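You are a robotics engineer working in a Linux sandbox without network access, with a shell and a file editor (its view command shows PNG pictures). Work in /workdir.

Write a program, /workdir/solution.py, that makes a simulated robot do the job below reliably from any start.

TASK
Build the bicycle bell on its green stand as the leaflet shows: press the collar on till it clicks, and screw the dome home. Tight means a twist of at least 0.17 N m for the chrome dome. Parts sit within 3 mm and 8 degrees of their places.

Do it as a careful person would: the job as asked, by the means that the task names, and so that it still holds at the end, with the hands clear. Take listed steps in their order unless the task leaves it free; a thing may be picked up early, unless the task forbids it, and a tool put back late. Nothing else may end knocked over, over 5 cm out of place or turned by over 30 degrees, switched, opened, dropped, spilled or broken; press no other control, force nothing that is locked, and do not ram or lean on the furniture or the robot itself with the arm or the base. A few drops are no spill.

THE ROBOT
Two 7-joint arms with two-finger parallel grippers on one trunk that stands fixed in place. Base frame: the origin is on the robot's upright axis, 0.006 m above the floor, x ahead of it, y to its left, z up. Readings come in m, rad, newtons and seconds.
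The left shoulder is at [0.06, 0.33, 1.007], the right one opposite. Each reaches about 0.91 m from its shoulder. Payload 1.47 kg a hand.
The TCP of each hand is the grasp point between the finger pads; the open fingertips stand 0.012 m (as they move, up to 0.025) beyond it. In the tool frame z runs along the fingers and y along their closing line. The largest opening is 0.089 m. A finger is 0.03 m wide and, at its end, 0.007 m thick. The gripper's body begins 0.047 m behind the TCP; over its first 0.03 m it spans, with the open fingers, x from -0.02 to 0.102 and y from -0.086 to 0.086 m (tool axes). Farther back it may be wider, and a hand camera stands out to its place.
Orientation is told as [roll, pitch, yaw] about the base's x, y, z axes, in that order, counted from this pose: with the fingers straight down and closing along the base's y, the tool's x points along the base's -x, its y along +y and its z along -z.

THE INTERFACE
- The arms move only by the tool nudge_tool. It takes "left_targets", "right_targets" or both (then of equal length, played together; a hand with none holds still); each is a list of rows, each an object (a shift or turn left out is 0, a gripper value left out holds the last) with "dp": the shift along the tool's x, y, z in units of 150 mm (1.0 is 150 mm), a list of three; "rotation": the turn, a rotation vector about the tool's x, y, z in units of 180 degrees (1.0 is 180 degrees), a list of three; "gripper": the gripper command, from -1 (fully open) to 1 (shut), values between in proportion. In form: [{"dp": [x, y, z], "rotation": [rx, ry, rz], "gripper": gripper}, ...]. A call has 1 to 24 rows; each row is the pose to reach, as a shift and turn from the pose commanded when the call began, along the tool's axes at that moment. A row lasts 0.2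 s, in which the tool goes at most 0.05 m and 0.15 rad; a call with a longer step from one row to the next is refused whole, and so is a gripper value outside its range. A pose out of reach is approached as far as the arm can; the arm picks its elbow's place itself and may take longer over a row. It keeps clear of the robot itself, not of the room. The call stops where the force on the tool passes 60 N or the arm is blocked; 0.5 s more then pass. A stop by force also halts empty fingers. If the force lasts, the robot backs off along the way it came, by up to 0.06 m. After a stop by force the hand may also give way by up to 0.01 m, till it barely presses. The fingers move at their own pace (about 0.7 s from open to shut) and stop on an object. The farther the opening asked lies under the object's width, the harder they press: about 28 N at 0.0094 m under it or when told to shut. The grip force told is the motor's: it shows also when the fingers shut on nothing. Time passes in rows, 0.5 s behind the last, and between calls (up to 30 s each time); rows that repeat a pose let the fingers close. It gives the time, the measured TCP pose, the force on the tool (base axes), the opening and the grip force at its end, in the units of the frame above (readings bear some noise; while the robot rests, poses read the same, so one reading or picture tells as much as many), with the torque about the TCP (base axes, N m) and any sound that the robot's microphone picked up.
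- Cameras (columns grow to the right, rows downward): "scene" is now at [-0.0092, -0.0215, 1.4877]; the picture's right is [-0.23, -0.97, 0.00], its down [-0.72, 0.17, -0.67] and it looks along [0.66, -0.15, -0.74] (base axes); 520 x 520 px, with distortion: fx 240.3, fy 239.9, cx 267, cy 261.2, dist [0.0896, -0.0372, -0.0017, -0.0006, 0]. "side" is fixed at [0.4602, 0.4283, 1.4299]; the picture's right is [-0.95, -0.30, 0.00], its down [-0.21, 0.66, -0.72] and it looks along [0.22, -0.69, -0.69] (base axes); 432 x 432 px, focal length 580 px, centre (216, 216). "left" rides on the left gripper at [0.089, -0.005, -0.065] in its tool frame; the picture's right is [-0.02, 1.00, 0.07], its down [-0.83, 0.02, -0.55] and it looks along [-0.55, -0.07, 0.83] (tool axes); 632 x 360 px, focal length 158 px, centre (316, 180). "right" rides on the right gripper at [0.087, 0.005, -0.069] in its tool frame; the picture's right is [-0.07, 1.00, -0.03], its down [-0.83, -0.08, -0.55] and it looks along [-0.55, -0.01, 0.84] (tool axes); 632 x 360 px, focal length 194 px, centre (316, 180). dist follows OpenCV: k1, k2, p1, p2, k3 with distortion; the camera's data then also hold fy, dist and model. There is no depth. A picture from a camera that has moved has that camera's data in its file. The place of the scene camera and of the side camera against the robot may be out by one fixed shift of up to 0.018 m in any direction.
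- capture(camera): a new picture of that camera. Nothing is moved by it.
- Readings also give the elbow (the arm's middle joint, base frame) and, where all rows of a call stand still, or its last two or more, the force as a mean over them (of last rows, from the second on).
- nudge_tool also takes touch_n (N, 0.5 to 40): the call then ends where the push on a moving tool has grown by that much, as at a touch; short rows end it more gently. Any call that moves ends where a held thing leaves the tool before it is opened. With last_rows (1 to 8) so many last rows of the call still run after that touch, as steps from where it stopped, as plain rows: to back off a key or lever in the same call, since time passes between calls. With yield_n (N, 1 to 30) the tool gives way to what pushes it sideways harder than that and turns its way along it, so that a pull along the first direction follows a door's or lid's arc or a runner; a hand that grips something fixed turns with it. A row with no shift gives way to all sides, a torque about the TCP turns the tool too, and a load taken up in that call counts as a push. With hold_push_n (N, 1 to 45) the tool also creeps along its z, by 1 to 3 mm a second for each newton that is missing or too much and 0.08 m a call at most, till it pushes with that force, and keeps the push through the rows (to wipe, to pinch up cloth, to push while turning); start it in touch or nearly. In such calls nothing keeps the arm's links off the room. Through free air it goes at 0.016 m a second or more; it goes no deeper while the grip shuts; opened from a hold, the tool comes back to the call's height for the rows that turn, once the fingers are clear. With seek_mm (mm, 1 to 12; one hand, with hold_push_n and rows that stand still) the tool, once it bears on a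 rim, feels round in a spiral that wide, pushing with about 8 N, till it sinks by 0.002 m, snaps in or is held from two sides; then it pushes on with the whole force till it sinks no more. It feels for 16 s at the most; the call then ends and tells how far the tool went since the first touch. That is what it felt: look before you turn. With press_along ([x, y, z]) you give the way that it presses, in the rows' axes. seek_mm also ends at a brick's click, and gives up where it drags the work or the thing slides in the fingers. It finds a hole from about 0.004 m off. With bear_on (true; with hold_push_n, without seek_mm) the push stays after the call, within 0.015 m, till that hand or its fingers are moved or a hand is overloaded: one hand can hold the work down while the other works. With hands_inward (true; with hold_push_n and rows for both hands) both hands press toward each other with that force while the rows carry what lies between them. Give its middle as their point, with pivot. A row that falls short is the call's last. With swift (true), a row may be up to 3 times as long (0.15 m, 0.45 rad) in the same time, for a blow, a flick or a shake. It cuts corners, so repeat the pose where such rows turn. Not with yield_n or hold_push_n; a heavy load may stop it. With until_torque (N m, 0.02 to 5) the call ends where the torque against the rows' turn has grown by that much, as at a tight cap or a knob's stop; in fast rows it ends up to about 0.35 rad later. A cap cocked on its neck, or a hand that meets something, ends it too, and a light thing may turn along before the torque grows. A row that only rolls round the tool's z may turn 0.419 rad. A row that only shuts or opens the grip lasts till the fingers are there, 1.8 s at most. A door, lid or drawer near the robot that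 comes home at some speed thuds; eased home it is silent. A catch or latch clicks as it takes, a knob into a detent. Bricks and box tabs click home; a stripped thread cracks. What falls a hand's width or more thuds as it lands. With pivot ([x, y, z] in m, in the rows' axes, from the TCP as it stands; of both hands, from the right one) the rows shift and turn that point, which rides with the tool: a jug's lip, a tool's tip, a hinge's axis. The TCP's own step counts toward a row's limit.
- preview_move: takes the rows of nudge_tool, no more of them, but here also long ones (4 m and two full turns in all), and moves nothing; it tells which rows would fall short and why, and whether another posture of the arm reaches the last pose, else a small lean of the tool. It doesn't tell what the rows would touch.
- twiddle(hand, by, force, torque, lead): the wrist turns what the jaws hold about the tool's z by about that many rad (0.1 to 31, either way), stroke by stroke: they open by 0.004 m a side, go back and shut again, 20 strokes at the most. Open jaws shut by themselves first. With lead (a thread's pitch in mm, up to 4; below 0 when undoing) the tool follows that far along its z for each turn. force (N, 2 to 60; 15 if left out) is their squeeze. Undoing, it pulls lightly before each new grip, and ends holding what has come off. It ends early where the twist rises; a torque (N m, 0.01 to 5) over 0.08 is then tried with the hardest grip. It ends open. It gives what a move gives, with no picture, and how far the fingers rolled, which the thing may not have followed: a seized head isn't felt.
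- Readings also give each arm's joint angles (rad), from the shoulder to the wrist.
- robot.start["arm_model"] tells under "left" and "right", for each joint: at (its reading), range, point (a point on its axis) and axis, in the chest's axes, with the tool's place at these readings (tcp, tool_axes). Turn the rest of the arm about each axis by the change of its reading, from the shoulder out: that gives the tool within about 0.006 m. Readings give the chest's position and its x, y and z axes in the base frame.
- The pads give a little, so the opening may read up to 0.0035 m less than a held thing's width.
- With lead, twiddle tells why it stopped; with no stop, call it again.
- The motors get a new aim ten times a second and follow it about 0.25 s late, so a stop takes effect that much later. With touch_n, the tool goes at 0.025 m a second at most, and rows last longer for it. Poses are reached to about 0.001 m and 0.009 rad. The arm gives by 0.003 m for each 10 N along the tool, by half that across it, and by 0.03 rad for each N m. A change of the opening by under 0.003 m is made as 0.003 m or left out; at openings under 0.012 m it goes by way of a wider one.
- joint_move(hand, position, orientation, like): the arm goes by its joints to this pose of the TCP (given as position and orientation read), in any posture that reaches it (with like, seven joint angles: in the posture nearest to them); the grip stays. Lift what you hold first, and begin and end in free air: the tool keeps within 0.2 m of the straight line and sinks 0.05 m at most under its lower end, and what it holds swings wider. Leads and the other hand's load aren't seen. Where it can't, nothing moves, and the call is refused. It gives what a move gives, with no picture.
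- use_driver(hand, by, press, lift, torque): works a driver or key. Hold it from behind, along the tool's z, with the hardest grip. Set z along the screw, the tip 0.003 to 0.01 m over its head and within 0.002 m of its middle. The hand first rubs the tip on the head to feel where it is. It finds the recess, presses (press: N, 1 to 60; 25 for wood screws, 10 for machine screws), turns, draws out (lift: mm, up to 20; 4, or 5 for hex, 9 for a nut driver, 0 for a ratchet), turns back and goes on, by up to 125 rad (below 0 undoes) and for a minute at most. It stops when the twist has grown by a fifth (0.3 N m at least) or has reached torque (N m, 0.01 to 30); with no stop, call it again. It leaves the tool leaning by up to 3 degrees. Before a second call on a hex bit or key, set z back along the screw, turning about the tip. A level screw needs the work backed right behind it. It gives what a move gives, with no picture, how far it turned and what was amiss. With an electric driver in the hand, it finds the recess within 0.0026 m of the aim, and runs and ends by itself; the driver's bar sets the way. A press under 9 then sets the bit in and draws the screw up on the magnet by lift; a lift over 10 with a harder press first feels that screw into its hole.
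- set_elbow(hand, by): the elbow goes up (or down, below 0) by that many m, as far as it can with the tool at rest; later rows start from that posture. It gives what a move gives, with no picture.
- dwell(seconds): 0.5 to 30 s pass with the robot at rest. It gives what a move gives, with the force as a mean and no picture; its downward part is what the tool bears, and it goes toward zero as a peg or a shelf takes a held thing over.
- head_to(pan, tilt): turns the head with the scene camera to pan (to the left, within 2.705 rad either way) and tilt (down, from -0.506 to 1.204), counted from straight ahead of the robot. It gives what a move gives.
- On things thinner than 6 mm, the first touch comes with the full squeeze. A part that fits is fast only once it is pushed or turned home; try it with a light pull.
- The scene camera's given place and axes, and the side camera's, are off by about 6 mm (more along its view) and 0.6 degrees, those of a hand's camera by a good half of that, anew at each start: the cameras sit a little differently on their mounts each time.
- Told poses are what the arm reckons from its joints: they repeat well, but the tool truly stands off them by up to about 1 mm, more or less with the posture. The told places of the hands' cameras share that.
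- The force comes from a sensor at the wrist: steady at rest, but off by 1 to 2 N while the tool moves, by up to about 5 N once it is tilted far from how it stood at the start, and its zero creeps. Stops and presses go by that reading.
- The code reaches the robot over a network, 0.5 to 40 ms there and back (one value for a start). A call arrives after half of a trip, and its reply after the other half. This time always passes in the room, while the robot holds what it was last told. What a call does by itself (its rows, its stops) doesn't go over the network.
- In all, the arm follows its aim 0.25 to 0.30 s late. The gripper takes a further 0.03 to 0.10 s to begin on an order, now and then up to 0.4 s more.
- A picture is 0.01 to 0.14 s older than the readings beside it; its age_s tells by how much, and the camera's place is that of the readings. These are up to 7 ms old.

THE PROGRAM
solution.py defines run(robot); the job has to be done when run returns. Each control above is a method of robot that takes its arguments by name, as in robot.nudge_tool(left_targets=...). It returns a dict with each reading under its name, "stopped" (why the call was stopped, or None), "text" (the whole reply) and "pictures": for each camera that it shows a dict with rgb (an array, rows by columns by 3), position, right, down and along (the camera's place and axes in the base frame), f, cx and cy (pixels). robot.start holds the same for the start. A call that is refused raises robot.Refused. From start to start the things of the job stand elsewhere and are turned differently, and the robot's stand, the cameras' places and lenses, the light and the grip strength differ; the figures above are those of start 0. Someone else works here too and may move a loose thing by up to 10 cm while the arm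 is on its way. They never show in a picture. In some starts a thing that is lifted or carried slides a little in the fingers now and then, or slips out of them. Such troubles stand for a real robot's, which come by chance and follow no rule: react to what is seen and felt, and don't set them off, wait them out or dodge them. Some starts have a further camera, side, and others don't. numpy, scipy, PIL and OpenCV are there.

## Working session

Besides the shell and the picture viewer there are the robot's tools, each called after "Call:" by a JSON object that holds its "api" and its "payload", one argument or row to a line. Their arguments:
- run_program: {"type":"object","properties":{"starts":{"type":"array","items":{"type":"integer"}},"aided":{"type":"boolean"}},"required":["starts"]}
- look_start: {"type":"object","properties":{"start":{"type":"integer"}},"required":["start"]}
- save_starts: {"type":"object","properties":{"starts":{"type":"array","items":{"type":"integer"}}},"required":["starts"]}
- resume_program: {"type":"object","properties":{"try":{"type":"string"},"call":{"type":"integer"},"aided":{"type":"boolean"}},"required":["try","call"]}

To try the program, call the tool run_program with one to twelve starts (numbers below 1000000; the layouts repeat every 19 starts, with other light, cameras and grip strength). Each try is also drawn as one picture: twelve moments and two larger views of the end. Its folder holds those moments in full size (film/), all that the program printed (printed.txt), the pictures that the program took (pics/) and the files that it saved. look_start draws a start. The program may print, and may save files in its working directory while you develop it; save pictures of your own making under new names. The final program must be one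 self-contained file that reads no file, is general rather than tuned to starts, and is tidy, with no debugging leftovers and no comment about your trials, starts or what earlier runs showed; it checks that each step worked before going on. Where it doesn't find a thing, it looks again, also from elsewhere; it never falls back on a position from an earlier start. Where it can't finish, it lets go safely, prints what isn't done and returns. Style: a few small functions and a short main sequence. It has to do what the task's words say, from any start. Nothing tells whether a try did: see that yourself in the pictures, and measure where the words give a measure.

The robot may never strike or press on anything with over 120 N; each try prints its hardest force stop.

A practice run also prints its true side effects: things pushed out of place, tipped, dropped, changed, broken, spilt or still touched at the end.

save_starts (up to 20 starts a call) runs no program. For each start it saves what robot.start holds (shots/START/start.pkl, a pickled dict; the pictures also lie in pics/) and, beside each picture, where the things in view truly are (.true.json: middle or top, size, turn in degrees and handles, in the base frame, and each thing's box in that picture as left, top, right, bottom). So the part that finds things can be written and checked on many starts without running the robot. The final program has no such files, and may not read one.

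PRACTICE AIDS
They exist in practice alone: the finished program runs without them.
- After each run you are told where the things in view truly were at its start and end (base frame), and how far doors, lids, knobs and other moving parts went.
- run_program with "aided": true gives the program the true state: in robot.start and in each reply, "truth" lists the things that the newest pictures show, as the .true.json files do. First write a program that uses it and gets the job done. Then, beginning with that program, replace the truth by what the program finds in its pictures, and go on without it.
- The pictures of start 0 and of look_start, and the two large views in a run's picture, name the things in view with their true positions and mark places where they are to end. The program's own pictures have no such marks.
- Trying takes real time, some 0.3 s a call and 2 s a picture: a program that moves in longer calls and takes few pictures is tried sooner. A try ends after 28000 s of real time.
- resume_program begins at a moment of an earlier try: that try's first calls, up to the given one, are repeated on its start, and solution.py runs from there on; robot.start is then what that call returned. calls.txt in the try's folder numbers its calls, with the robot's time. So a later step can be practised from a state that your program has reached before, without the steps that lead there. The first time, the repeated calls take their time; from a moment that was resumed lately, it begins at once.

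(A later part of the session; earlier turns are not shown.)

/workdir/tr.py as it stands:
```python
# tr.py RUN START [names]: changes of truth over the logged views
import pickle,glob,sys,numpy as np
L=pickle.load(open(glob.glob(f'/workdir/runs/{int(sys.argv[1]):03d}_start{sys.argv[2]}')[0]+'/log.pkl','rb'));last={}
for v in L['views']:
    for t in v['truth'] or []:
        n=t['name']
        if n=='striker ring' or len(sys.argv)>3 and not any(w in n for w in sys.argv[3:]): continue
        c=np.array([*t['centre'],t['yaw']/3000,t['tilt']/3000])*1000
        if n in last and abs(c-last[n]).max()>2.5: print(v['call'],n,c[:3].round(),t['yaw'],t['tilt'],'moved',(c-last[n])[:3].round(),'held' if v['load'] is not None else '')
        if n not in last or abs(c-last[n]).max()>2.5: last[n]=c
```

```bash
cd /workdir && cat > lg.sh <<'E'
#!/bin/bash
# lg.sh RUN START [from to]
awk -v a=${3:-0} -v b=${4:-99999} '{n=$1; sub("#","",n); if (n+0>=a && n+0<=b || n+0==0) print}' /workdir/runs/$(printf %03d $1)_start$2/full.txt | sed -E "s/ +/ /g; s/\[ /[/g; s/hand would fall short': 'row [0-9, ]*//; s/\(1 is at the shoulder\)//; s/; another posture.*//; s/stopped in row ([0-9]+) \((left|right) hand\)/row \1/; s/the force on the tool changed by as much as was asked; the/touch/" | cut -c1-${W:-210}
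E
chmod +x lg.sh; ./lg.sh 19 13 79 | grep -v "stroke\|preview"; ./lg.sh 19 13 | grep preview | cut -c1-90 | head -12;  python3 tr.py 19 13 spinner base dome board| grep -v held | head -20
```

```text
#88 locate lever 0.74 [-209.6 -76.5 0. ] lean 0 | true d [1.9 -2.2 -0. ] tilt 0
#91 plan lever right FIT w 2.11 16.11 lean 0.0 0.0 ends 0.0 at [-1.97 -17.94 62.13] yaw 125.8 grip [0. 31.16 31.45] room 4
#95 hover 0.59 [-0.03 -0.45 0. ]
#101 closed 2.5 2.11 [-1.23 -0.24 1.14] [0.1 0.3 -0.2]
#104 lifted 2.5
#111 stand 0.55 [-0.05 -0.08] -0.09
#111 in hand [0.05 -0.01 0.11 0.08 0.54 0.03] 0.38
#116 lowered -0.11 [0.11 0.04 -0.11] [-0.4 0.5 1.9]
#135 stand 0.65 [0.02 0.12] 0.07
#135 review lever [0.57 0.58 0.58 0.27 0.21] [0.23 0.1 0.04] 0.91 [-1.9 -17.8 62.2] lean 1 | true d [-0.2 2.7 -0.2] tilt 0
#145 locate spring 0.56 [-85.2 34.8 5.9] lean 0 | true d [0.4 -0.3 0.4] tilt 0
#146 plan spring right FIT w 11.21 25.21 lean 0.0 0.0 ends 0.0 at [-1.97 -17.94 64.1 ] yaw -92.0 grip [0. 0. 28.39] room 2.58
#150 hover 0.5 [0.51 0.3 0. ]
#156 closed 11.5 11.21 [0.21 0.62 0.73] [0.5 0.2 0.1]
#159 lifted 11.5
#165 stand 0.54 [1.28 -0.34] 0.55
#165 in hand [-0.06 -0.02 -0.06 -0.02 0.03 0. ] 0.32
 #169 nudge_tool row 6: touch {}
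#169 lowered 4.16 [-0.5 0.26 4.16] [-0.2 0.4 -0.3]
#186 stand 0.65 [-1.13 0.36] -0.5
#186 lever [0.23 0.23 0.04] -0.09
#186 review spring [0.46 0.35 0.3 0.24] [0.13 -0.02 -0.05] 0.63 [-2. -17.7 64.1] lean 1 | true d [0.4 -0.1 0.3] tilt 0
#196 locate cog 0.33 [-85. -39.9 4.9] lean 0 | true d [-0.3 0.2 0.4] tilt 0
#197 plan cog right FIT w 17.7 31.7 lean 0.0 0.0 ends 0.0 at [13.49 0. 62.13] yaw -168.0 grip [5. 0. 30.56] room 4
#201 hover 0.21 [-0.08 0.62 0. ]
#207 closed 18.0 17.7 [-0.08 0.32 0.13] [0.5 -0.2 -0.2]
#210 lifted 18.0
#216 stand 0.57 [0.01 -0.44] -0.14
#216 in hand [0.2 0.06 0.08 0.02 -0.77 0.01] 0.16
 #221 nudge_tool row 6: touch {}
#221 lowered 0.76 [0.08 0.09 0.76] [0.5 1.2 0.4]
#238 stand 0.62 [-0.01 0.26] 0.12
#238 lever [-0. 0.34 0.04] 0.23
#238 review cog [0.32 0.31 0.27 0.16 0.15] [0.07 -0.05 0.32] 0.59 [13.7 0.1 62.5] lean 1 | true d [-0.1 -0.2 -0.1] tilt 0
#249 locate spinner 0.68 [-94.8 -94.9 0. ] lean 0 | true d [-0.3 -0.3 0. ] tilt 0
#251 plan spinner right FIT w 11.8 25.8 lean 0.0 0.0 ends 0.0 at [0. -0. 62.13] yaw 180.0 grip [0. 0. 34.89] room 4
#255 hover 0.04 [0.26 -0.63 0. ]
TROUBLE the spinner has been moved
#267 locate spinner 0.56 [-90. -115.6 7.9] lean 128 | true d [-0.1 0.4 -0.3] tilt 129
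#268 plan spinner right interim w 2.85 16.85 lean 9.0 18.0 ends 90.0 at [197.01 -10.04 6.18] yaw 89.98 grip [22.4 12.78 22.16] room 2.09
#273 hover 0.59 [-0.44 0.15 0. ]
#279 closed 3.2 2.85 [-0.1 -0.42 -1.55] [-0.1 0.4 3.8]
#282 lifted 2.9
#290 set down 1.07 [1.6 -0.2 2.2]
#306 locate spinner 0.66 [191.6 -8.1 12.6] lean 122 | true d [-0.3 -0.1 0.2] tilt 123
#313 plan spinner right interim w 45.62 59.62 lean 0.09 36.0 ends 86.13 at [186.68 -20.34 5.15] yaw 89.98 grip [-19.82 0. 13.64] room 3.81
#317 hover 0.55 [-0.03 0.06 -0. ]
#323 closed 43.9 45.62 [-0.07 -0.38 -0.41] [0.8 0.1 0.2]
#326 lifted 43.9
#335 set down 0.12 [0.7 -0.4 2.8]
#351 locate spinner 0.51 [186.6 -19.6 5.8] lean 89 | true d [0.3 -0.6 0.3] tilt 90
#352 plan spinner right interim w 45.62 59.62 lean 9.0 79.84 ends 0.0 at [-9.96 -82.73 -0. ] yaw 59.98 grip [-15.58 0. 22.69] room 1.25
#357 hover 0.53 [0.32 -0.25 -0. ]
#363 closed 43.9 45.62 [-0.04 0.5 -0.23] [1.1 -1.1 2.4]
#366 lifted 43.9
#375 set down 0.92 [-0.8 -1.2 3.4]
#391 locate spinner 0.61 [-9.6 -82.9 0.1] lean 0 | true d [-0.2 0.6 -0.1] tilt 0
#393 plan spinner right FIT w 11.8 25.8 lean 0.0 0.0 ends 0.0 at [0. -0. 62.13] yaw 180.0 grip [0. 0. 34.89] room 4
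#398 hover 0.68 [0.02 -0.06 -0. ]
#404 closed 11.9 11.8 [-0.39 -0.03 0.25] [0.7 -0.2 0.6]
#407 lifted 11.9
#413 stand 0.6 [0.29 -0.78] -0.13
#413 in hand [0.1 -0.1 0.17 -0.02 0.08 -0.05] 0.53
 #421 nudge_tool row 7: touch {}
#421 lowered -0.19 [-0.07 0.31 -0.19] [0.7 1.3 0.7]
#437 stand 0.64 [-0.11 0.62] 0.09
#437 lever [-0.31 -0.24 0.04] -0.58
#437 review spinner [0.57 0.57 0.54 0.25 0.15 0.12 0.11 0.11 0.1 0.09] [0.19 -0.05 0.23] 0.35 [0.4 0.3 62.4] lean 0 | true d [0.1 -0.1 -0.4] tilt 0
#448 locate ring 0.53 [84.9 -45.5 8.1] lean 0 | true d [0.7 -0.4 0.3] tilt 0
#454 plan ring right FIT w 13.17 27.17 lean 0.0 0.35 ends 0.35 at [-16.65 0.02 76.7 ] yaw 179.93 grip [0. 0. 25.] room 1.67
#459 hover 0.57 [0.42 -0.03 -0. ]
#465 closed 13.7 13.17 [0.04 0.06 -0.3 ] [0.8 -0.2 0.1]
#468 lifted 13.7
#474 stand 0.58 [-0.17 -0.53] 0.06
#474 in hand [0.24 0.08 0.25 0.01 -0.15 -0. ] 0.48
#478 lowered -0.9 [-0.26 0.34 -0.9 ] [0.9 -0.4 -0.1]
#495 stand 0.66 [0.2 0.56] -0.05
#495 lever [-0.25 -0.23 0.04] -0.81
#495 spinner [-0.28 -0.16 0.23] 0.2
#495 review ring [0.45 0.47 0.27] [0.51 -0.43 1.08] 0.27 [-16.4 -0.2 77.8] lean 1 | true d [0.3 -0.7 -2.5] tilt 3
#504 locate ring 0.53 [134.6 -44.7 8.1] lean 0 | true d [-0.3 -0.5 0.2] tilt 0
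#506 plan ring right FIT w 13.17 27.17 lean 0.0 0.35 ends 0.35 at [16.7 -0.05 76.53] yaw 0.2 grip [0. -0. 25.] room 1.86
#510 hover 0.53 [0.26 -0.05 0. ]
#516 closed 13.7 13.17 [-0.04 -0.09 0.82] [1. -0.3 -0.3]
#519 lifted 13.7
#525 stand 0.59 [-0.28 0.34] 0.16
#525 in hand [-0.07 -0.03 -0.09 0.01 -0.39 -0. ] 0.54
#529 lowered -0.57 [0.72 -0.02 -0.57] [0.2 -0.9 2.1]
#546 stand 0.66 [0.2 -0.23] -0.28
#546 lever [-0.3 -0.35 0.04] -0.67
#546 spinner [-0.22 0.03 0.23] 0.02
#546 review ring [0.39 0.38 0.32] [-0.28 0.26 -0.42] 0.2 [16.6 0.6 76.1] lean 0 | true d [0. 0.7 0.2] tilt 0
#557 locate collar 0.72 [85.1 30.2 5.7] lean 0 | true d [0.5 -0.3 -0.1] tilt 0
#558 plan collar right FIT w 11.8 25.8 lean 0.0 0.0 ends 0.0 at [0. -0. 76.39] yaw -0.0 grip [0. -0. 28.31] room 2.34
#562 hover 0.63 [0.08 0.07 -0. ]
#568 closed 11.9 11.8 [0.44 -0.23 0.66] [1.2 -0.2 0. ]
#571 lifted 11.9
#577 stand 0.57 [-0.07 0.09] 0.43
#577 in hand [-0.44 -0.08 -0.43 -0.01 0.95 0. ] 0.62
#581 lowered 2.44 [0.17 -0.06 2.44] [1.1 -0.3 0. ]
#591 stand 0.59 [0.01 0.17] 0.05
 #596 nudge_tool row 7: touch {}
#596 touch 2.33 7.6
 #601 nudge_tool {'heard': 'snap'}
#601 pressed 25 True [-0.48 -0.11 0.33]
#614 stand 0.66 [0.27 -0.37] -0.39
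#614 lever [-0.28 -0.24 0.04] -0.4
#614 spinner [-0.26 0.1 0.23] 0.14
#614 review collar [0.49 0.48 0.3 0.25 0.21] [0.04 -0.15 0.73] 0.55 [0.2 0.4 77.1] lean 1 | true d [0.1 -0.4 -0.5] tilt 0
#624 locate dome 0.31 [127.9 49.6 0.2] lean 9 | true d [1.6 -0.9 0.2] tilt 0
#625 plan dome right interim w 58.0 63.0 lean 9.08 0.2 ends 0.0 at [147.3 14.32 -0.01] yaw 105.04 grip [-0.02 0. 24.63] room 1.25
#629 hover 0.25 [1.65 -0.42 -0. ]
#635 closed 58.0 58.0 [-0.23 -0.4 -0.08] [1.1 0.6 2. ]
#638 lifted 58.0
 #646 nudge_tool row 5: touch {}
#646 set down 1.03 [1.2 -0.2 0.1]
#662 locate dome 0.31 [146.8 15.3 -0. ] lean 0 | true d [0.4 -0.7 0.3] tilt 0
#663 plan dome right FIT w 58.0 72.0 lean 0.0 0.0 ends 0.0 at [-0. 0. 69.11] yaw 83.0 grip [0. 0. 22.17] room 1.69
#668 hover 0.24 [0.32 0.33 -0. ]
#674 closed 56.9 58.0 [0.3 -0.14 -0.42] [1.6 -0.4 1.8]
#677 lifted 56.9
#683 stand 0.62 [-0.79 0.27] 0.21
#683 in hand [-0.15 -0.08 -0.25 -0.02 -0.8 0. ] 0.41
 #689 nudge_tool row 5: touch {}
#689 lowered 3.29 [-0.2 0.03 3.29] [0.5 -0.2 0.6]
 #757 nudge_tool row 13: the torque grew by the amount asked; the commanded pose is {}
#762 twist 130.0 [2.8 -1.8 -0.5] -4.8
#763 twist 150.0 [3.2 -1.1 -0.3] -9.67
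#764 twist 200.0 [2.9 -1.3 -0.2] -14.48
#765 twist 230.0 [1.8 -1. 0. ] -18.21
#766 twist 240.0 [1.2 -1. -0.1] -19.41
#782 stand 0.63 [-0.52 -0.24] -3.37
#782 lever [-0.17 -0.36 0.04] -1.12
#782 spinner [-0.26 0.1 0.23] 0.14
#782 review dome [0.39 0.38 0.33 0.16 0.12 0.1 0.09 0.09] [0.09 -0.12 0.11] 0.65 [0.5 -0.7 69.2] lean 1 | true d [0.1 -0.4 0. ] tilt 0
 #250 preview_move {'right (row 16: joint 7 at its end ; short by 0.004 m and 1.222 rad
 #307 preview_move {'right (row 9: joint 7 at its end ; short by 0.003 m and 0.908 rad
 #308 preview_move {'right (row 9: joint 7 at its end ; short by 0.003 m and 0.908 rad
 #309 preview_move {'right (row 9: joint 7 at its end ; short by 0.003 m and 0.908 rad
 #310 preview_move {'right (row 9: joint 7 at its end ; short by 0.003 m and 0.908 rad
 #311 preview_move {'right (row 9: joint 7 at its end ; short by 0.003 m and 0.908 rad
 #312 preview_move {'right (row 9: joint 7 at its end ; short by 0.003 m and 0.908 rad
 #392 preview_move {'right (row 9: joint 7 at its end ; short by 0.002 m and 1.71 rad
 #449 preview_move {'right (row 9: joint 7 at its end ; short by 0.002 m and 1.257 rad
 #450 preview_move {'right (row 9: joint 7 at its end ; short by 0.002 m and 1.1 rad
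 #451 preview_move {'right (row 9: joint 7 at its end ; short by 0.001 m and 0.977 rad
 #452 preview_move {'right (row 14: joint 7 at its end ; short by 0.002 m and 1.1 rad
255 spinner [547. -87. 760.] -177.0 129 moved [-19.   8.  -9.] 
293 spinner [ 595. -385.  766.] 176.0 115 moved [  0.   3. -13.] 
298 spinner [ 595. -384.  766.] 177.0 123 moved [0. 1. 0.] 
338 spinner [ 595. -388.  765.] 79.0 90 moved [  1.   0. -14.] 
378 spinner [ 561. -180.  769.] 48.0 0 moved [  0.   1. -16.] 
649 chrome dome [ 627. -354.  770.] 96.0 0 moved [ -1.   0. -14.] 
769 chrome dome [ 640. -207.  839.] -87.0 0 moved [-1.  0. -3.] 
```

```bash
cd /workdir && ./lg.sh 19 3 79 | grep "preview" | awk '{$1=""; print}' | sed -E 's/short by.*//' | uniq -c | head -30;  ./lg.sh 19 3 79 | grep "plan\|locate\|TROUBLE"
```

```text
      1  preview_move {'left (row 15: joint 7 at its end ; 
      8  preview_move {'left (row 9: joint 7 at its end ; 
      6  preview_move {'right (row 9: joint 7 at its end ; 
      6  preview_move {'left (row 7: joint 7 at its end ; 
     12  preview_move {'right (row 9: joint 7 at its end ; 
     12  preview_move {'left (row 7: joint 7 at its end ; 
      8  preview_move {'right (row 7: joint 7 at its end ; 
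      1  preview_move {'right (row 9: joint 7 at its end ; 
      2  preview_move {'right (row 7: joint 7 at its end ; 
      1  preview_move {'right (row 9: joint 7 at its end ; 
     12  preview_move {'left (row 7: joint 7 at its end ; 
      6  preview_move {'right (row 9: joint 7 at its end ; 
      6  preview_move {'left (row 7: joint 7 at its end ; 
     12  preview_move {'right (row 9: joint 7 at its end ; 
     12  preview_move {'left (row 7: joint 7 at its end ; 
      8  preview_move {'right (row 7: joint 7 at its end ; 
      1  preview_move {'right (row 9: joint 7 at its end ; 
      2  preview_move {'right (row 7: joint 7 at its end ; 
      1  preview_move {'right (row 9: joint 7 at its end ; 
     12  preview_move {'left (row 7: joint 7 at its end ; 
      6  preview_move {'right (row 9: joint 7 at its end ; 
      6  preview_move {'left (row 7: joint 7 at its end ; 
     12  preview_move {'right (row 9: joint 7 at its end ; 
     12  preview_move {'left (row 7: joint 7 at its end ; 
      8  preview_move {'right (row 7: joint 7 at its end ; 
      1  preview_move {'right (row 9: joint 7 at its end ; 
      2  preview_move {'right (row 7: joint 7 at its end ; 
      1  preview_move {'right (row 9: joint 7 at its end ; 
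     12  preview_move {'left (row 7: joint 7 at its end ; 
      6  preview_move {'right (row 9: joint 7 at its end ; 
#89 locate lever 0.11 none
#119 locate lever 0.65 [-149.9 -1.4 0. ] lean 0 | true d [1.5 2.1 0.2] tilt 0
#121 plan lever left interim w 2.13 16.13 lean 0.0 0.0 ends 0.0 at [-182.57 -10.05 0. ] yaw 90.0 grip [-3.47 31.46 38. ] room 4
#158 locate lever 0.6 [-182.8 -9.8 0.1] lean 0 | true d [0. 2.3 0.1] tilt 0
#159 plan lever left FIT w 2.13 16.13 lean 0.0 0.0 ends 0.0 at [-1.99 -18.11 62.73] yaw 125.8 grip [0. 31.46 31.55] room 4
#210 locate spring 0.52 [-85.5 35.6 5.9] lean 0 | true d [0.5 0.1 0.7] tilt 0
#211 plan spring left FIT w 11.32 25.32 lean 0.0 0.0 ends 0.0 at [-1.99 -18.11 64.72] yaw 88.0 grip [0. 0. 28.45] room 2.61
#264 locate cog 0.46 [-85.7 -39.9 5. ] lean 0 | true d [0.4 0.4 0.6] tilt 0
#273 plan cog left interim w 17.87 31.87 lean 0.0 0.0 ends 0.0 at [-188.6 -10.37 -0. ] yaw 75.07 grip [0. 0. 30.64] room 4
#310 locate cog 0.5 [-189. -9.7 -0. ] lean 0 | true d [0. 0.1 0.6] tilt 0
#311 plan cog left FIT w 17.87 31.87 lean 0.0 0.0 ends 0.0 at [13.62 -0. 62.73] yaw -153.0 grip [5. 0. 30.64] room 4
TROUBLE no way is free for the left hand
#358 locate cog 0.22 none
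#412 locate cog 0.53 [-233.9 -90.5 -12.1] lean 0 | true d [0.4 0.7 0.6] tilt 0
#413 plan cog left FIT w 17.87 31.87 lean 0.0 0.0 ends 0.0 at [13.62 0. 62.73] yaw -168.0 grip [5. 0. 30.64] room 1.79
#465 locate spinner 0.55 [-43.9 -122.1 -5.8] lean 88 | true d [0.1 0.1 0.1] tilt 90
TROUBLE the spinner cannot be taken where it lies
#537 locate spinner 0.54 [-44. -122.1 -6.1] lean 87 | true d [0.1 0. 0.2] tilt 90
TROUBLE the spinner cannot be taken where it lies
#609 locate spinner 0.55 [-44. -122. -5.9] lean 87 | true d [0.1 0. -0. ] tilt 90
TROUBLE the spinner cannot be taken where it lies
#681 locate spinner 0.55 [-43.5 -122.1 -6. ] lean 87 | true d [0. 0.5 0.2] tilt 90
#738 plan spinner right interim w 46.06 60.06 lean 54.01 57.0 ends 84.41 at [-183.42 -19.56 4.84] yaw 120.07 grip [-20.05 -0. 10.3 ] room 1.35
#774 locate spinner 0.57 [-183.8 -17.7 6.5] lean 88 | true d [0. -0.1 -0.2] tilt 90
TROUBLE the spinner cannot be taken where it lies
```

```bash
cd /workdir && wc -l src/* && cat mk.sh && cat src/a_geom.py src/b_kit.py
```

```text
  160 src/a_geom.py
  147 src/b_kit.py
  122 src/c_vision.py
  129 src/d_hand.py
  126 src/e_bench.py
  252 src/f_find.py
  169 src/g_grasp.py
  184 src/h_build.py
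 1289 total
#!/bin/bash
# mk.sh [extra.py] : dev build
cd /workdir; cat src/[a-y]_*.py $1 dev_wrap.py > solution.py; python3 -c "import ast;ast.parse(open('solution.py').read())"
"""Builds the bicycle bell: lever, spring, cog, spinner, two rings, collar and dome.

Things are located by laying their outlines over the hand cameras' pictures.
Poses are 4 x 4 matrices in the base frame, and all lengths are in millimetres.
"""
import dataclasses
import functools
import itertools

import cv2
import numpy as np
from scipy.ndimage import maximum_filter
from scipy.spatial import ConvexHull
from scipy.spatial.transform import Rotation

UP = np.array([0.0, 0.0, 1.0])
DEG = np.pi / 180
CHANCE = np.random.default_rng(0)


class Trouble(Exception):
    """A step did not work."""


# ---------------------------------------------------------------- geometry

def shift(x=0.0, y=0.0, z=0.0):
    pose = np.eye(4)
    pose[:3, 3] = x, y, z
    return pose


def turn(x=0.0, y=0.0, z=0.0):
    pose = np.eye(4)
    pose[:3, :3] = cv2.Rodrigues(np.array([x, y, z], float))[0]
    return pose


def nudge(change):
    """A small move: three shifts and three turns in degrees."""
    return shift(*change[:3]) @ turn(*np.asarray(change[3:6]) * DEG)


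def about(point, move):
    return shift(*point) @ move @ shift(*-point)


def turn_of(pose):
    return Rotation.from_matrix(pose[:3, :3]).as_rotvec()


def heading(pose):
    return np.arctan2(pose[1, 0], pose[0, 0])


def lean(pose):
    return np.arccos(np.clip(pose[2, 2], -1, 1))


def at(pose):
    return pose[:3, 3]


def apply(pose, points):
    return np.asarray(points, float) @ pose[:3, :3].T + pose[:3, 3]


def unit(vectors):
    return vectors / (norm(vectors, axis=-1, keepdims=True) + 1e-12)


inv, norm = np.linalg.inv, np.linalg.norm
DOWN = turn(y=np.pi)


def box(xs, ys, zs):
    return np.array(list(itertools.product(xs, ys, zs)), float)


def plane(xs, ys, z):
    return np.stack(np.broadcast_arrays(np.arange(*xs), np.arange(*ys)[:, None], z), axis=2).astype(float)


def prism(corners, zs):
    return np.array([(x, y, z) for x, y in corners for z in zs], float)


def lathe(*profile, x=0.0, y=0.0, sides=24):
    """The corners of a round body, from its (radius, height) profile."""
    angles = np.arange(sides) * 2 * np.pi / sides
    grow = 1 + (np.pi / sides) ** 2 / 3
    return np.array([(x + grow * r * np.cos(a), y + grow * r * np.sin(a), z) for r, z in profile for a in angles])


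def circle(radius, z, start=0, end=360, sides=24):
    angles = np.linspace(start, end, sides + 1) * DEG
    return np.stack([radius * np.cos(angles), radius * np.sin(angles), np.full(sides + 1, z)], axis=1)


class Shape:
    """A body of convex solids. Marks are lines on faces that look up; screens are solids without edges."""

    def __init__(self, solids, marks=(), screens=(), size=1.0, step=1.2):
        hulls = [ConvexHull(size * solid) for solid in (*solids, *screens)]
        planes = [np.unique(hull.equations.round(4), axis=0) for hull in hulls]
        self.planes = np.vstack(planes)
        self.firsts = np.cumsum([0] + [len(group) for group in planes[:-1]])
        edges = [(size * a, size * b, np.array([UP, UP]), True) for mark in marks for a, b in zip(mark, mark[1:])]
        for hull in hulls[:len(solids)]:
            for face, others in enumerate(hull.neighbors):
                for other in others[others > face]:
                    ends = hull.points[np.intersect1d(hull.simplices[face], hull.simplices[other])]
                    normals = hull.equations[[face, other], :3]
                    if normals[0] @ normals[1] < 0.99999:
                        edges.append((*ends, normals, normals[0] @ normals[1] < 0.75))
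        samples = []
        for a, b, normals, sharp in edges:
            count = max(1, round(norm(b - a) / step))
            samples += [(a + (b - a) * (n + 0.5) / count, unit(b - a), normals, sharp) for n in range(count)]
        self.points, self.tangents, self.normals, self.sharp = map(np.array, zip(*samples))
        skin = np.vstack([hull.points for hull in hulls] + [self.points])
        self.sparse = skin[np.unique((skin / 2.5).round(), axis=0, return_index=True)[1]]
        self.middle = (skin.min(0) + skin.max(0)) / 2
        self.radius = norm(skin - self.middle, axis=1).max()

    def exits(self, points, eye):
        """At what share of the way from each point to the eye the body is left; 0 if it is not in the way."""
        near = norm(np.cross(unit(points - eye), self.middle - eye), axis=1) < self.radius
        rate = (eye - points[near]) @ self.planes[:, :3].T + 1e-12
        cut = -(points[near] @ self.planes[:, :3].T + self.planes[:, 3] + 0.03) / rate
        enter = np.maximum.reduceat(np.where(rate < 0, cut, 0).clip(0), self.firsts, axis=1)
        leave = np.minimum.reduceat(np.where(rate > 0, cut, 1).clip(max=1), self.firsts, axis=1)
        shares = np.zeros(len(points))
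        shares[near] = (leave * (enter < leave)).max(1)
        return shares

    def hides(self, points, eye):
        return self.exits(points, eye) > 0

    def outline(self, eye):
        """The indices of the edge samples that show from the eye."""
        facing = np.einsum("nfk,nk->nf", self.normals, eye - self.points) > 0
        shown = np.flatnonzero((facing[:, 0] != facing[:, 1]) | self.sharp & facing.any(1))
        return shown[~self.hides(self.points[shown], eye)]

    def distances(self, points):
        """About how far the points lie outside the body."""
        heights = points @ self.planes[:, :3].T + self.planes[:, 3]
        return np.maximum.reduceat(heights, self.firsts, axis=1).min(1)


def gap(shape, pose, things, enough=15.0):
    """How much room a shape has among things (pairs of shape and pose)."""
    room = enough
    for other, place in things:
        relative = inv(pose) @ place
        if shape.distances(apply(relative, [other.middle]))[0] - other.radius < room:
            room = min(room, shape.distances(apply(relative, other.sparse)).min(),
                       other.distances(apply(inv(relative), shape.sparse)).min())
    return room


# ---------------------------------------------------------------- the kit
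# The stand's frame has its origin on the board under the post, x to the right and y toward the leaflet.
# A part's frame has its origin at the lower end of its bore. The figures are those of a kit of size 1.

FLOOR, RIM, SHOULDER, POST_TOP = 63.2, 69.3, 77.5, 90.3
LEVER_PIN, COG_PIN, PIN_TOP = (-2.0, -18.25), (13.72, 0.0), 73.8
SPINNER_ARM, BAR, COLLAR = 17.2, 14.5, 7.6
ROUND = 24
BOARD_X, BOARD_Y, BOARD_THICKNESS = (-222.6, 222.6), (-101.0, 91.0), 12.2
PEGS = {"spring": [(-86, 35.7, 6.0)], "cog": [(-86, -40.5, 5.0)], "collar": [(86, 30, 5.8)],
        "ring": [(86, -46, 8.2), (136, -46, 8.2)]}
SPARE_PEGS = [(-159, -51), (-154, 30)]

# Mean and spread of the parts' tints, counted from those of the board.
LOOKS = {"lever": ((-0.8, -0.2, -0.38), (0.45, 0.11, 0.13)), "spring": ((-0.55, 0.28, 0.3), (0.4, 0.12, 0.22)),
         "cog": ((0.42, -0.07, -0.15), (0.25, 0.05, 0.08)), "spinner": ((-0.8, 1.15, -0.2), (0.55, 0.4, 0.35)),
         "ring": ((-0.35, 0.12, 0.5), (0.5, 0.08, 0.24)), "collar": ((-0.95, -0.05, -0.14), (0.42, 0.06, 0.11)),
         "dome": ((-0.1, -0.11, -0.19), (0.4, 0.07, 0.07))}


def stand_shape(size):
    def pin(radius, bottom, top, x=0.0, y=0.0):
        return lathe((radius, bottom), (radius, top - 0.9), (radius - 0.9, top), x=x, y=y, sides=12)

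    rim = [circle(radius, RIM, -96, 227, 72) for radius in (27.15, 28.35)]
    wall = [np.vstack([circle(r, z, a, a + 19, 1) for r in (27.6, 28.3) for z in (FLOOR - 1, RIM - 0.1)])
            for a in range(-96, 227, 19)]
    tab = prism([(-19.2, -20), (-27.7, -28.3), (-19.4, -35.6), (-9, -38.6), (-6.2, -27)], (FLOOR - 1.8, FLOOR))
    return Shape([box((-45.55, 45.55), (-35.3, 35.3), (0, 19.1)), box((-38.5, -24.8), (-13.7, 13.7), (19.1, 56.7)),
                  lathe((10.5, -24.8), (10.5, 36.4), x=45.4, sides=16)[:, ::-1],
                  lathe((28.35, 60.5), (27.15, FLOOR), sides=48), tab,
                  pin(2.03, FLOOR, PIN_TOP, *LEVER_PIN), pin(2.03, FLOOR, PIN_TOP, *COG_PIN),
                  lathe((3.2, FLOOR), (3.2, SHOULDER), sides=12), pin(2.58, SHOULDER, POST_TOP)],
                 rim, wall, size, step=1.8)


def board_shape(size):
    return Shape([box(BOARD_X, BOARD_Y, (-BOARD_THICKNESS, 0))], size=size, step=5)


def boards_shape(size, next_edge):
    """The kit's board and the one to its left."""
    heights = (-size * BOARD_THICKNESS, 0)
    return Shape([box(*size * np.array([BOARD_X, BOARD_Y]), heights), box((-400, next_edge), (-114, 106), heights)],
                 step=2.5)


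def surroundings_shape(size, next_edge):
    """What stands about the board: the table, the next kit's parts, the wall, the leaflets and the pegs."""
    table, back = -BOARD_THICKNESS * size, 106
    slope = [(back, table), (back + 150, table + 280), (400, table + 280), (400, table)]
    pegs = [lathe((4.6, 0), (4.6, z), (2, z + 3.5), x=x, y=y, sides=8) for group in PEGS.values() for x, y, z in group]
    pegs += [lathe((3, 0), (3, 9), x=x, y=y, sides=8) for x, y in SPARE_PEGS]
    return Shape([box((-900, 600), (-145, 400), (-200, table)), box((-900, next_edge - 25), (-110, 150), (0, 26)),
                  box((-900, -480), (-110, 150), (0, 130)), box((560, 600), (-600, 400), (0, 600)),
                  np.array([(x, y, z) for x in (-900, 340) for y, z in slope]),
                  *[size * peg for peg in pegs]], step=20)


class Part:
    """A loose part. A hold is (frame, width): the jaws close along the frame's y, on its origin.

    The first of the holds is the one for fitting; entry is how far over its seat the part meets its pin,
    and slack how far it slides down by itself. Twins are the moves that leave the part looking as it did.
    """

    def __init__(self, name, size, solids, bore, holds, seat, entry, slack=0.0, symmetry=ROUND, reversible=False):
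        self.name, self.symmetry, self.entry, self.slack = name, symmetry, size * entry, slack
        self.shape = Shape(solids, [circle(*bore)] if bore else [], size=size, step=3 if name == "dome" else 1.2)
        self.holds = [(shift(*size * np.array(point)) @ frame, size * width) for point, frame, width in holds]
        self.seat = shift(*size * np.array(seat[:3])) @ turn(z=seat[3] * DEG)
        self.twins = [turn(z=2 * np.pi * n / symmetry) @ about(self.shape.middle, turn(x=over))
                      for over in (0, np.pi)[:1 + reversible] for n in range(symmetry)]
        cloud = CHANCE.uniform(self.shape.sparse.min(0), self.shape.sparse.max(0), (1500, 3))
        self.flesh = cloud[self.shape.distances(cloud) < 0][:100]
        self.pose = None
        self.fitted = False

    def middle(self):
        return apply(self.pose, self.shape.middle)


def kit_parts(size):
    """The parts in the leaflet's order."""
    across, along, flat = np.eye(4), turn(z=np.pi / 2), turn(x=np.pi / 2)
    sector = apply(turn(z=10.9 * DEG), prism([(3, -2.8), (3, 2.8), (20.2, 4.2), (20.2, -4.2)], (0, 2)))
    lever = [lathe((3.62, 0), (3.62, 7.2), sides=16), box((-30.6, -3.6), (-4, 4), (0, 2)),
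             box((-32.75, -30.6), (-7.7, 7.7), (0, 21)), sector]
    ends = (-SPINNER_ARM, SPINNER_ARM)
    spinner = [lathe((4.76, 0), (4.76, 11.6), sides=16), np.vstack([lathe((6, 11.6), (6, BAR), x=x) for x in ends]),
               *[lathe((1.97, BAR), (1.97, 20.4), (1.4, 21), x=x, sides=12) for x in ends]]
    crown = [(29.5 * np.cos(a) ** 0.89, 7.35 + 15.4 * np.sin(a) ** 0.89) for a in np.linspace(0, 1.4, 7)]
    return [
        Part("lever", size, lever, (2.6, 7.2),
             [*[((-31.7, y, z), along, 2.15) for y, z in ((0, 10), (-3.5, 16.5), (3.5, 16.5))],
              ((-31.7, 0, 16), across, 15.4), ((0, 0, 4.5), across, 7.3), ((0, 0, 3.6), flat, 7.2)],
             (*LEVER_PIN, FLOOR, 35.8), PIN_TOP - FLOOR, symmetry=1),
        Part("spring", size, [lathe((5.65, 0), (5.65, 8.1))], (4.3, 8.1), [((0, 0, 6.4), across, 11.4)],
             (*LEVER_PIN, FLOOR + 2, 103), PIN_TOP - FLOOR - 2, slack=2, reversible=True),
        Part("cog", size, [lathe((8.75, 4), (8.75, 9.5)), lathe((4, 0), (4, 10.2), sides=16)], (2.2, 10.2),
             [((0, 0, 8.5), across, 18)], (*COG_PIN, FLOOR, 12), PIN_TOP - FLOOR),
        Part("spinner", size, spinner, (3.52, BAR),
             [((0, 0, 13), across, 12), ((0, 0, 13), along, 46.4), ((0, 0, 5), along, 9.5),
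              *[((10, y, 13), flat, 2.9) for y in (-3.5, 3.5)]], (0, 0, FLOOR, 0), POST_TOP - FLOOR, symmetry=2),
        *[Part("ring", size, [lathe((6.55, 0), (6.55, 4.1))], (2.8, 4.1), [((0, 0, 2.9), across, 13.4)],
               (x, 0, FLOOR + BAR, 0), 6.5, reversible=True) for x in ends],
        Part("collar", size, [lathe((6.05, 0), (6.05, COLLAR))], (3.1, COLLAR), [((0, 0, 6.3), across, 12)],
             (0, 0, FLOOR + BAR, 0), POST_TOP - FLOOR - BAR, slack=4, reversible=True),
        Part("dome", size, [lathe((29.5, 0), *crown, sides=36)], None, [((0, 0, z), across, 59) for z in (3.8, 6.3)],
             (0, 0, RIM + 1, 98), POST_TOP - RIM - 1)]


def fingertip(opening):
    """How far the fingertips stand beyond the TCP: the fingers swing on links."""
    return np.sqrt(55 ** 2 - (opening / 2 - 9) ** 2) - 30.8


@functools.cache
def jaw_solids(opening):
    tip, half, solids = fingertip(opening), opening / 2, []
    for side in (-1, 1):
        links = [box((-16, 16), (half + 2, half + 25), (tip - 42,)), box((-18, 18), (10, half + 48), (tip - 75,))]
        solids += [solid * (1, side, 1) for solid in (box((-15, 15), (half, half + 7), (tip - 42, tip)),
                                                      box((-9, 9), (half, half + 12), (tip - 42, tip - 8)),
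                                                      np.vstack(links))]
    return solids + [np.vstack([box((-22, 22), (-45, 45), (-47,)), box((-40, 40), (-62, 62), (-105, -250))])]


@functools.cache
def jaw_shape(opening):
    return Shape(jaw_solids(opening), step=50)


@functools.cache
def hand_shape(opening):
    extras = [box((-62, -30), (-30, 30), (-150, -72)), box((66, 114), (-32, 32), (-100, -44))]
    return Shape(jaw_solids(opening) + extras, step=9)


def pad_shape(opening):
    """The far and lower edges of the pads' faces, which the hand's own camera sees against the room."""
    tip = fingertip(opening)
    lines = [np.array([(-14.7, y, tip - 30), (-14.7, y, tip - 3)]) for y in (-opening / 2 - 0.15, opening / 2 + 0.15)]
    lines += [np.array([(-12, line[0, 1], tip), (12, line[0, 1], tip)]) for line in lines]
    return Shape([], [line * (-1, 1, -1) for line in lines], [box((0, 1), (0, 1), (300, 301))])
```

```bash
cd /workdir && cat src/c_vision.py src/d_hand.py
```

```text
# ---------------------------------------------------------------- pictures

CONTRASTS = np.array([[0.33, 0.34, 0.33], [1, -1, 0], [0.35, 0.35, -0.7]], np.float32)
TINTS = np.array([[0.33, 0.34, 0.33], [1, -1, 0], [0, 1, -1]], np.float32)


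def camera_pose(picture):
    pose = shift(*1000 * np.array(picture["position"]))
    pose[:3, :3] = np.transpose([picture["right"], picture["down"], picture["along"]])
    return pose


def sample(image, pixels, how=cv2.INTER_LINEAR):
    """The image's values at an array of (column, row) places."""
    flat = pixels.reshape(-1, 2).astype(np.float32)
    padded = np.vstack([flat, np.zeros((1000 - len(flat) % 1000, 2), np.float32)]).reshape(-1, 1000, 2)
    values = cv2.remap(image, padded, None, how, borderMode=cv2.BORDER_REPLICATE)
    return values.reshape(-1, *image.shape[2:])[:len(flat)].reshape(*pixels.shape[:-1], *image.shape[2:])


class View:
    """A picture from a hand's camera."""

    def __init__(self, picture, hand):
        self.hand, self.rgb, self.focal = hand, picture["rgb"], picture["f"]
        self.centre = np.array([picture["cx"], picture["cy"]]) - 0.5
        self.told_tool = camera_pose(picture) @ inv(hand.told_mount)
        self.opening = hand.opening
        self.contrasts = cv2.GaussianBlur(self.rgb.astype(np.float32) @ CONTRASTS.T, (0, 0), 0.7)
        self.tints = np.log(self.rgb.astype(np.float32) + 8) @ TINTS.T
        self.likeness = {}

    @property
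    def tool(self):
        return shift(*self.hand.arm_error) @ self.told_tool

    @property
    def camera(self):
        return self.tool @ self.hand.mount

    def pixels(self, points, pose=np.eye(4)):
        local = apply(inv(self.camera) @ pose, points)
        return self.centre + self.focal * local[..., :2] / local[..., 2:].clip(1)

    def shows(self, points, screens=()):
        """Which of the points are in the picture, and hidden neither by the jaws nor by the screens."""
        pixels = self.pixels(points)
        shown = ((pixels > 3) & (pixels < np.array(self.rgb.shape[1::-1]) - (4, 50))).all(1)
        for shape, pose in [(jaw_shape(max(0, round(self.opening - 1))), self.tool @ shift(z=0.6)), *screens]:
            shown[shown] = ~shape.hides(apply(inv(pose), points[shown]), apply(inv(pose), at(self.camera)))
        return shown

    def tints_at(self, points, screens=()):
        """Brightness, red over green and green over blue (as logarithms); masked where out of sight."""
        hidden = ~self.shows(points.reshape(-1, 3), screens)
        return np.ma.array(sample(self.tints, self.pixels(points)), mask=hidden.repeat(3))

    def outline(self, shape, pose, screens=()):
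        """The visible edge points of a shape, their pixels, and the directions across the edges there."""
        index = shape.outline(apply(inv(pose), at(self.camera)))
        index = index[self.shows(apply(pose, shape.points[index]), screens)] if screens is not None else index
        points = shape.points[index]
        pixels = self.pixels(points, pose)
        along = unit(self.pixels(points + 0.1 * shape.tangents[index], pose) - pixels)
        return points, pixels, along[:, ::-1] * (1, -1)

    def nearest_edges(self, pixels, across, reach):
        """How far across from each pixel the picture has an edge, and how clear that is (0 to 1)."""
        offsets = np.arange(-reach - 1, reach + 1.1, 0.5)
        line = sample(self.contrasts, pixels[:, None] + offsets[:, None] * across[:, None], cv2.INTER_CUBIC)
        slope = norm(line[:, 2:] - line[:, :-2], axis=2) / (line[..., 0].mean(1, keepdims=True) + 30)
        before, here, after, offsets = slope[:, :-2], slope[:, 1:-1], slope[:, 2:], offsets[2:-2]
        clear = (here >= before) * (here >= after) * here ** 2 / (here ** 2 + 0.06 ** 2)
        best = np.arange(len(pixels)), np.argmax(clear * np.exp(-2 * (offsets / reach) ** 2), axis=1)
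        between = (after[best] - before[best]) / (2 * here[best] - before[best] - after[best] + 1e-9)
        return offsets[best[1]] + 0.25 * between.clip(-1, 1), clear[best]

    def agreement(self, shape, pose, screens=()):
        """The share of a shape's outline that lies on edges of the picture."""
        _, pixels, across = self.outline(shape, pose, screens)
        offsets, clear = self.nearest_edges(pixels, across, 2)
        return np.sum(clear * np.exp(-offsets ** 2)) / (len(pixels) + 3)


def fit(layers, place, spread, reaches):
    """Finds the parameters that put outlines on the pictures' edges.

    A layer is (view, shape, screens), and place(parameters) gives the pose of each. The parameters are
    expected within their spread of zero. Each round looks for edges within one of the reaches (pixels).
    """
    spread = np.asarray(spread, float)
    state = np.zeros(len(spread))
    for reach in reaches:
        matches, clear = [], []
        for (view, shape, screens), pose in zip(layers, place(state * spread)):
            points, pixels, across = view.outline(shape, pose, screens)
            offsets, weights = view.nearest_edges(pixels, across, reach)
            matches.append((view, points, pixels + offsets[:, None] * across, across))
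            clear.append(weights)

        def misses(trial):
            return np.concatenate([((view.pixels(points, pose) - edges) * across).sum(1)
                                   for (view, points, edges, across), pose in zip(matches, place(trial * spread))])

        miss, step = misses(state), np.zeros(len(state))
        slopes = np.array([(misses(state + 1e-3 * axis) - miss) / 1e-3 for axis in np.eye(len(state))])
        for _ in range(6):
            weighted = slopes * np.concatenate(clear) / (1 + ((miss + step @ slopes) / (0.25 * reach)) ** 2) / reach
            step = -np.linalg.solve(weighted @ slopes.T + np.eye(len(state)), weighted @ miss + state)
        state += step
    place(state * spread)
    return state * spread


def fit_pose(views, shape, pose, spread, reaches=(5, 4, 3, 2, 2), screens=()):
    """Refines the pose of a thing at rest; the spread is along and about the base axes."""
    def place(change):
        return [about(apply(pose, shape.middle), nudge(change)) @ pose] * len(views)

    return place(fit([(view, shape, screens) for view in views], place, spread, reaches))[0]


# ---------------------------------------------------------------- the hands

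FULL_STRETCH, OPEN = 647.0, 89.0
ELBOW_UP = [0.0, 0.0, 0.0, 1.77, 0.0, 1.37, 1.57]


def above(pose, height):
    """A tool pose raised within the plane of its pads."""
    return shift(*height * unit(UP - pose[2, 1] * pose[:3, 1])) @ pose


class Hand:
    def __init__(self, robot, side):
        self.robot, self.side = robot, side
        start = robot.start
        self.shoulder = 1000 * (np.array(start["chest position"]) + start["arm_model"][side]["point"][0])
        inward = -np.sign(self.shoulder[1])
        self.home = shift(*self.shoulder + (480, 0, 55)) @ turn(z=inward * np.pi / 2) @ DOWN
        self.arm_error = np.zeros(3)
        self.read(start)
        self.told_mount = inv(self.pose) @ camera_pose(start["pictures"][side])
        self.mount_error = np.zeros(6)
        self.wood = self.load = None
        self.grip = np.eye(4)

    @property
    def mount(self):
        return self.told_mount @ nudge(self.mount_error)

    def set_errors(self, mount_error, arm_error):
        self.mount_error, self.arm_error = mount_error, arm_error
        self.read(self.reply)

    def read(self, reply):
        self.reply = reply
        self.pose = shift(*1000 * np.array(reply[self.side + "_position"]) + self.arm_error)
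        self.pose[:3, :3] = Rotation.from_euler("xyz", reply[self.side + "_orientation"]).as_matrix() @ DOWN[:3, :3]
        self.opening = 1000 * reply[self.side + "_opening"]
        self.force = np.array(reply[self.side + "_force"])
        self.torque = np.array(reply[self.side + "_torque"])
        return reply

    def unfold(self):
        """Goes home by the joints, into the posture with the elbow up."""
        angles = Rotation.from_matrix((self.home @ DOWN)[:3, :3]).as_euler("xyz")
        self.read(self.robot.joint_move(hand=self.side, position=list(at(self.home) / 1000),
                                        orientation=list(angles), like=ELBOW_UP))

    def wrist(self, pose):
        """How far the wrist is from the shoulder at this pose, and how far the hand is rolled."""
        flange = apply(pose, (0, 0, -247)) - self.shoulder
        forearm = flange - 300 * UP
        outward = unit(forearm - (forearm @ pose[:3, 2]) * pose[:3, 2])
        return norm(flange - 76 * outward), np.arctan2(-outward @ pose[:3, 1], outward @ pose[:3, 0])

    def reaches(self, pose, spare=0.0):
        stretch, roll = self.wrist(pose)
        return 290 < stretch < FULL_STRETCH - spare and abs(roll) < 2.7

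    def raised(self, pose, height):
        """The pose lifted to at least this height, and drawn in as far as the reach asks."""
        pose = shift(z=max(0, height - at(pose)[2])) @ pose
        inward = unit((self.shoulder - at(pose)) * (1, 1, 0))
        return shift(*1.2 * inward * max(0, self.wrist(pose)[0] - FULL_STRETCH)) @ pose

    def line(self, start, end, step=30.0):
        """Poses along the straight way, rolling the way round that the wrist allows."""
        change = inv(start) @ end
        roll = np.arctan2(change[1, 0] - change[0, 1], change[0, 0] + change[1, 1])
        roll += 2 * np.pi * round((self.wrist(end)[1] - self.wrist(start)[1] - roll) / (2 * np.pi))
        swing = turn_of(change @ turn(z=-roll))
        count = int(max(norm(at(change)) / step, (norm(swing) + abs(roll)) / 0.135)) + 1
        return [start @ shift(*at(change) * s) @ turn(*swing * s) @ turn(z=roll * s)
                for s in np.arange(1, count + 1) / count]

    def targets(self, origin, poses, **grip):
        return {self.side + "_targets": [{"dp": list(at(step) / 150), "rotation": list(turn_of(step) / np.pi), **grip}
                                         for step in inv(origin) @ poses]}

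    def can_follow(self, *stations):
        """Asks the robot whether the arm would get through these poses."""
        legs = [self.line(start, end, 50) for start, end in zip((self.pose, *stations), stations)]
        stride = 1 + sum(map(len, legs)) // (24 - len(legs))
        poses = [pose for leg in legs for pose in leg[::-stride][::-1]]
        return "fall short" not in self.robot.preview_move(**self.targets(self.pose, poses))["text"]

    def play(self, poses, opening=None, **options):
        """Runs through the poses; tells whether it did so without a stop."""
        grip = {} if opening is None else {"gripper": float(np.clip(1 - 2 * opening / OPEN, -1, 1))}
        origin = self.pose
        for first in range(0, len(poses), 24):
            batch = poses[first:first + 24]
            self.read(self.robot.nudge_tool(**self.targets(origin, batch, **grip), **options))
            origin = batch[-1]
            if self.reply["stopped"] or norm(at(self.pose) - at(origin)) > 15:
                return False
        return True

    def glide(self, *stations, step=30.0):
        """Goes through free air by way of these poses, and comes to rest."""
        legs = [self.line(start, end, step) + [end] * 2 for start, end in zip((self.pose, *stations), stations)]
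        if not self.play(sum(legs, []) + [stations[-1]]):
            raise Trouble(f"the {self.side} hand did not get through ({self.reply['stopped'] or 'out of reach'})")

    def feel(self, pose, force=4.0):
        """Creeps to the pose; tells whether it got there without touching anything."""
        way = at(pose) - at(self.pose)
        shares = np.linspace(1, 0, int(norm(way) / 0.8) + 2)[1:]
        return self.play([shift(*-way * share) @ pose for share in shares] + [pose], touch_n=force)

    def lower(self, pose, heights):
        """Creeps down to a touch in stages, each of which takes out what the last one left. Gives the height."""
        for height in heights:
            if not self.feel(above(pose, height)):
                break
        return at(self.pose)[2] - at(pose)[2]

    def set_jaws(self, opening):
        if abs(opening - self.opening) > 0.5:
            self.play([self.pose] * 4, opening)

    def rest(self):
        self.read(self.robot.dwell(seconds=0.5))

    def look(self):
        self.rest()
        return View(self.robot.capture(camera=self.side)["pictures"][self.side], self)
```

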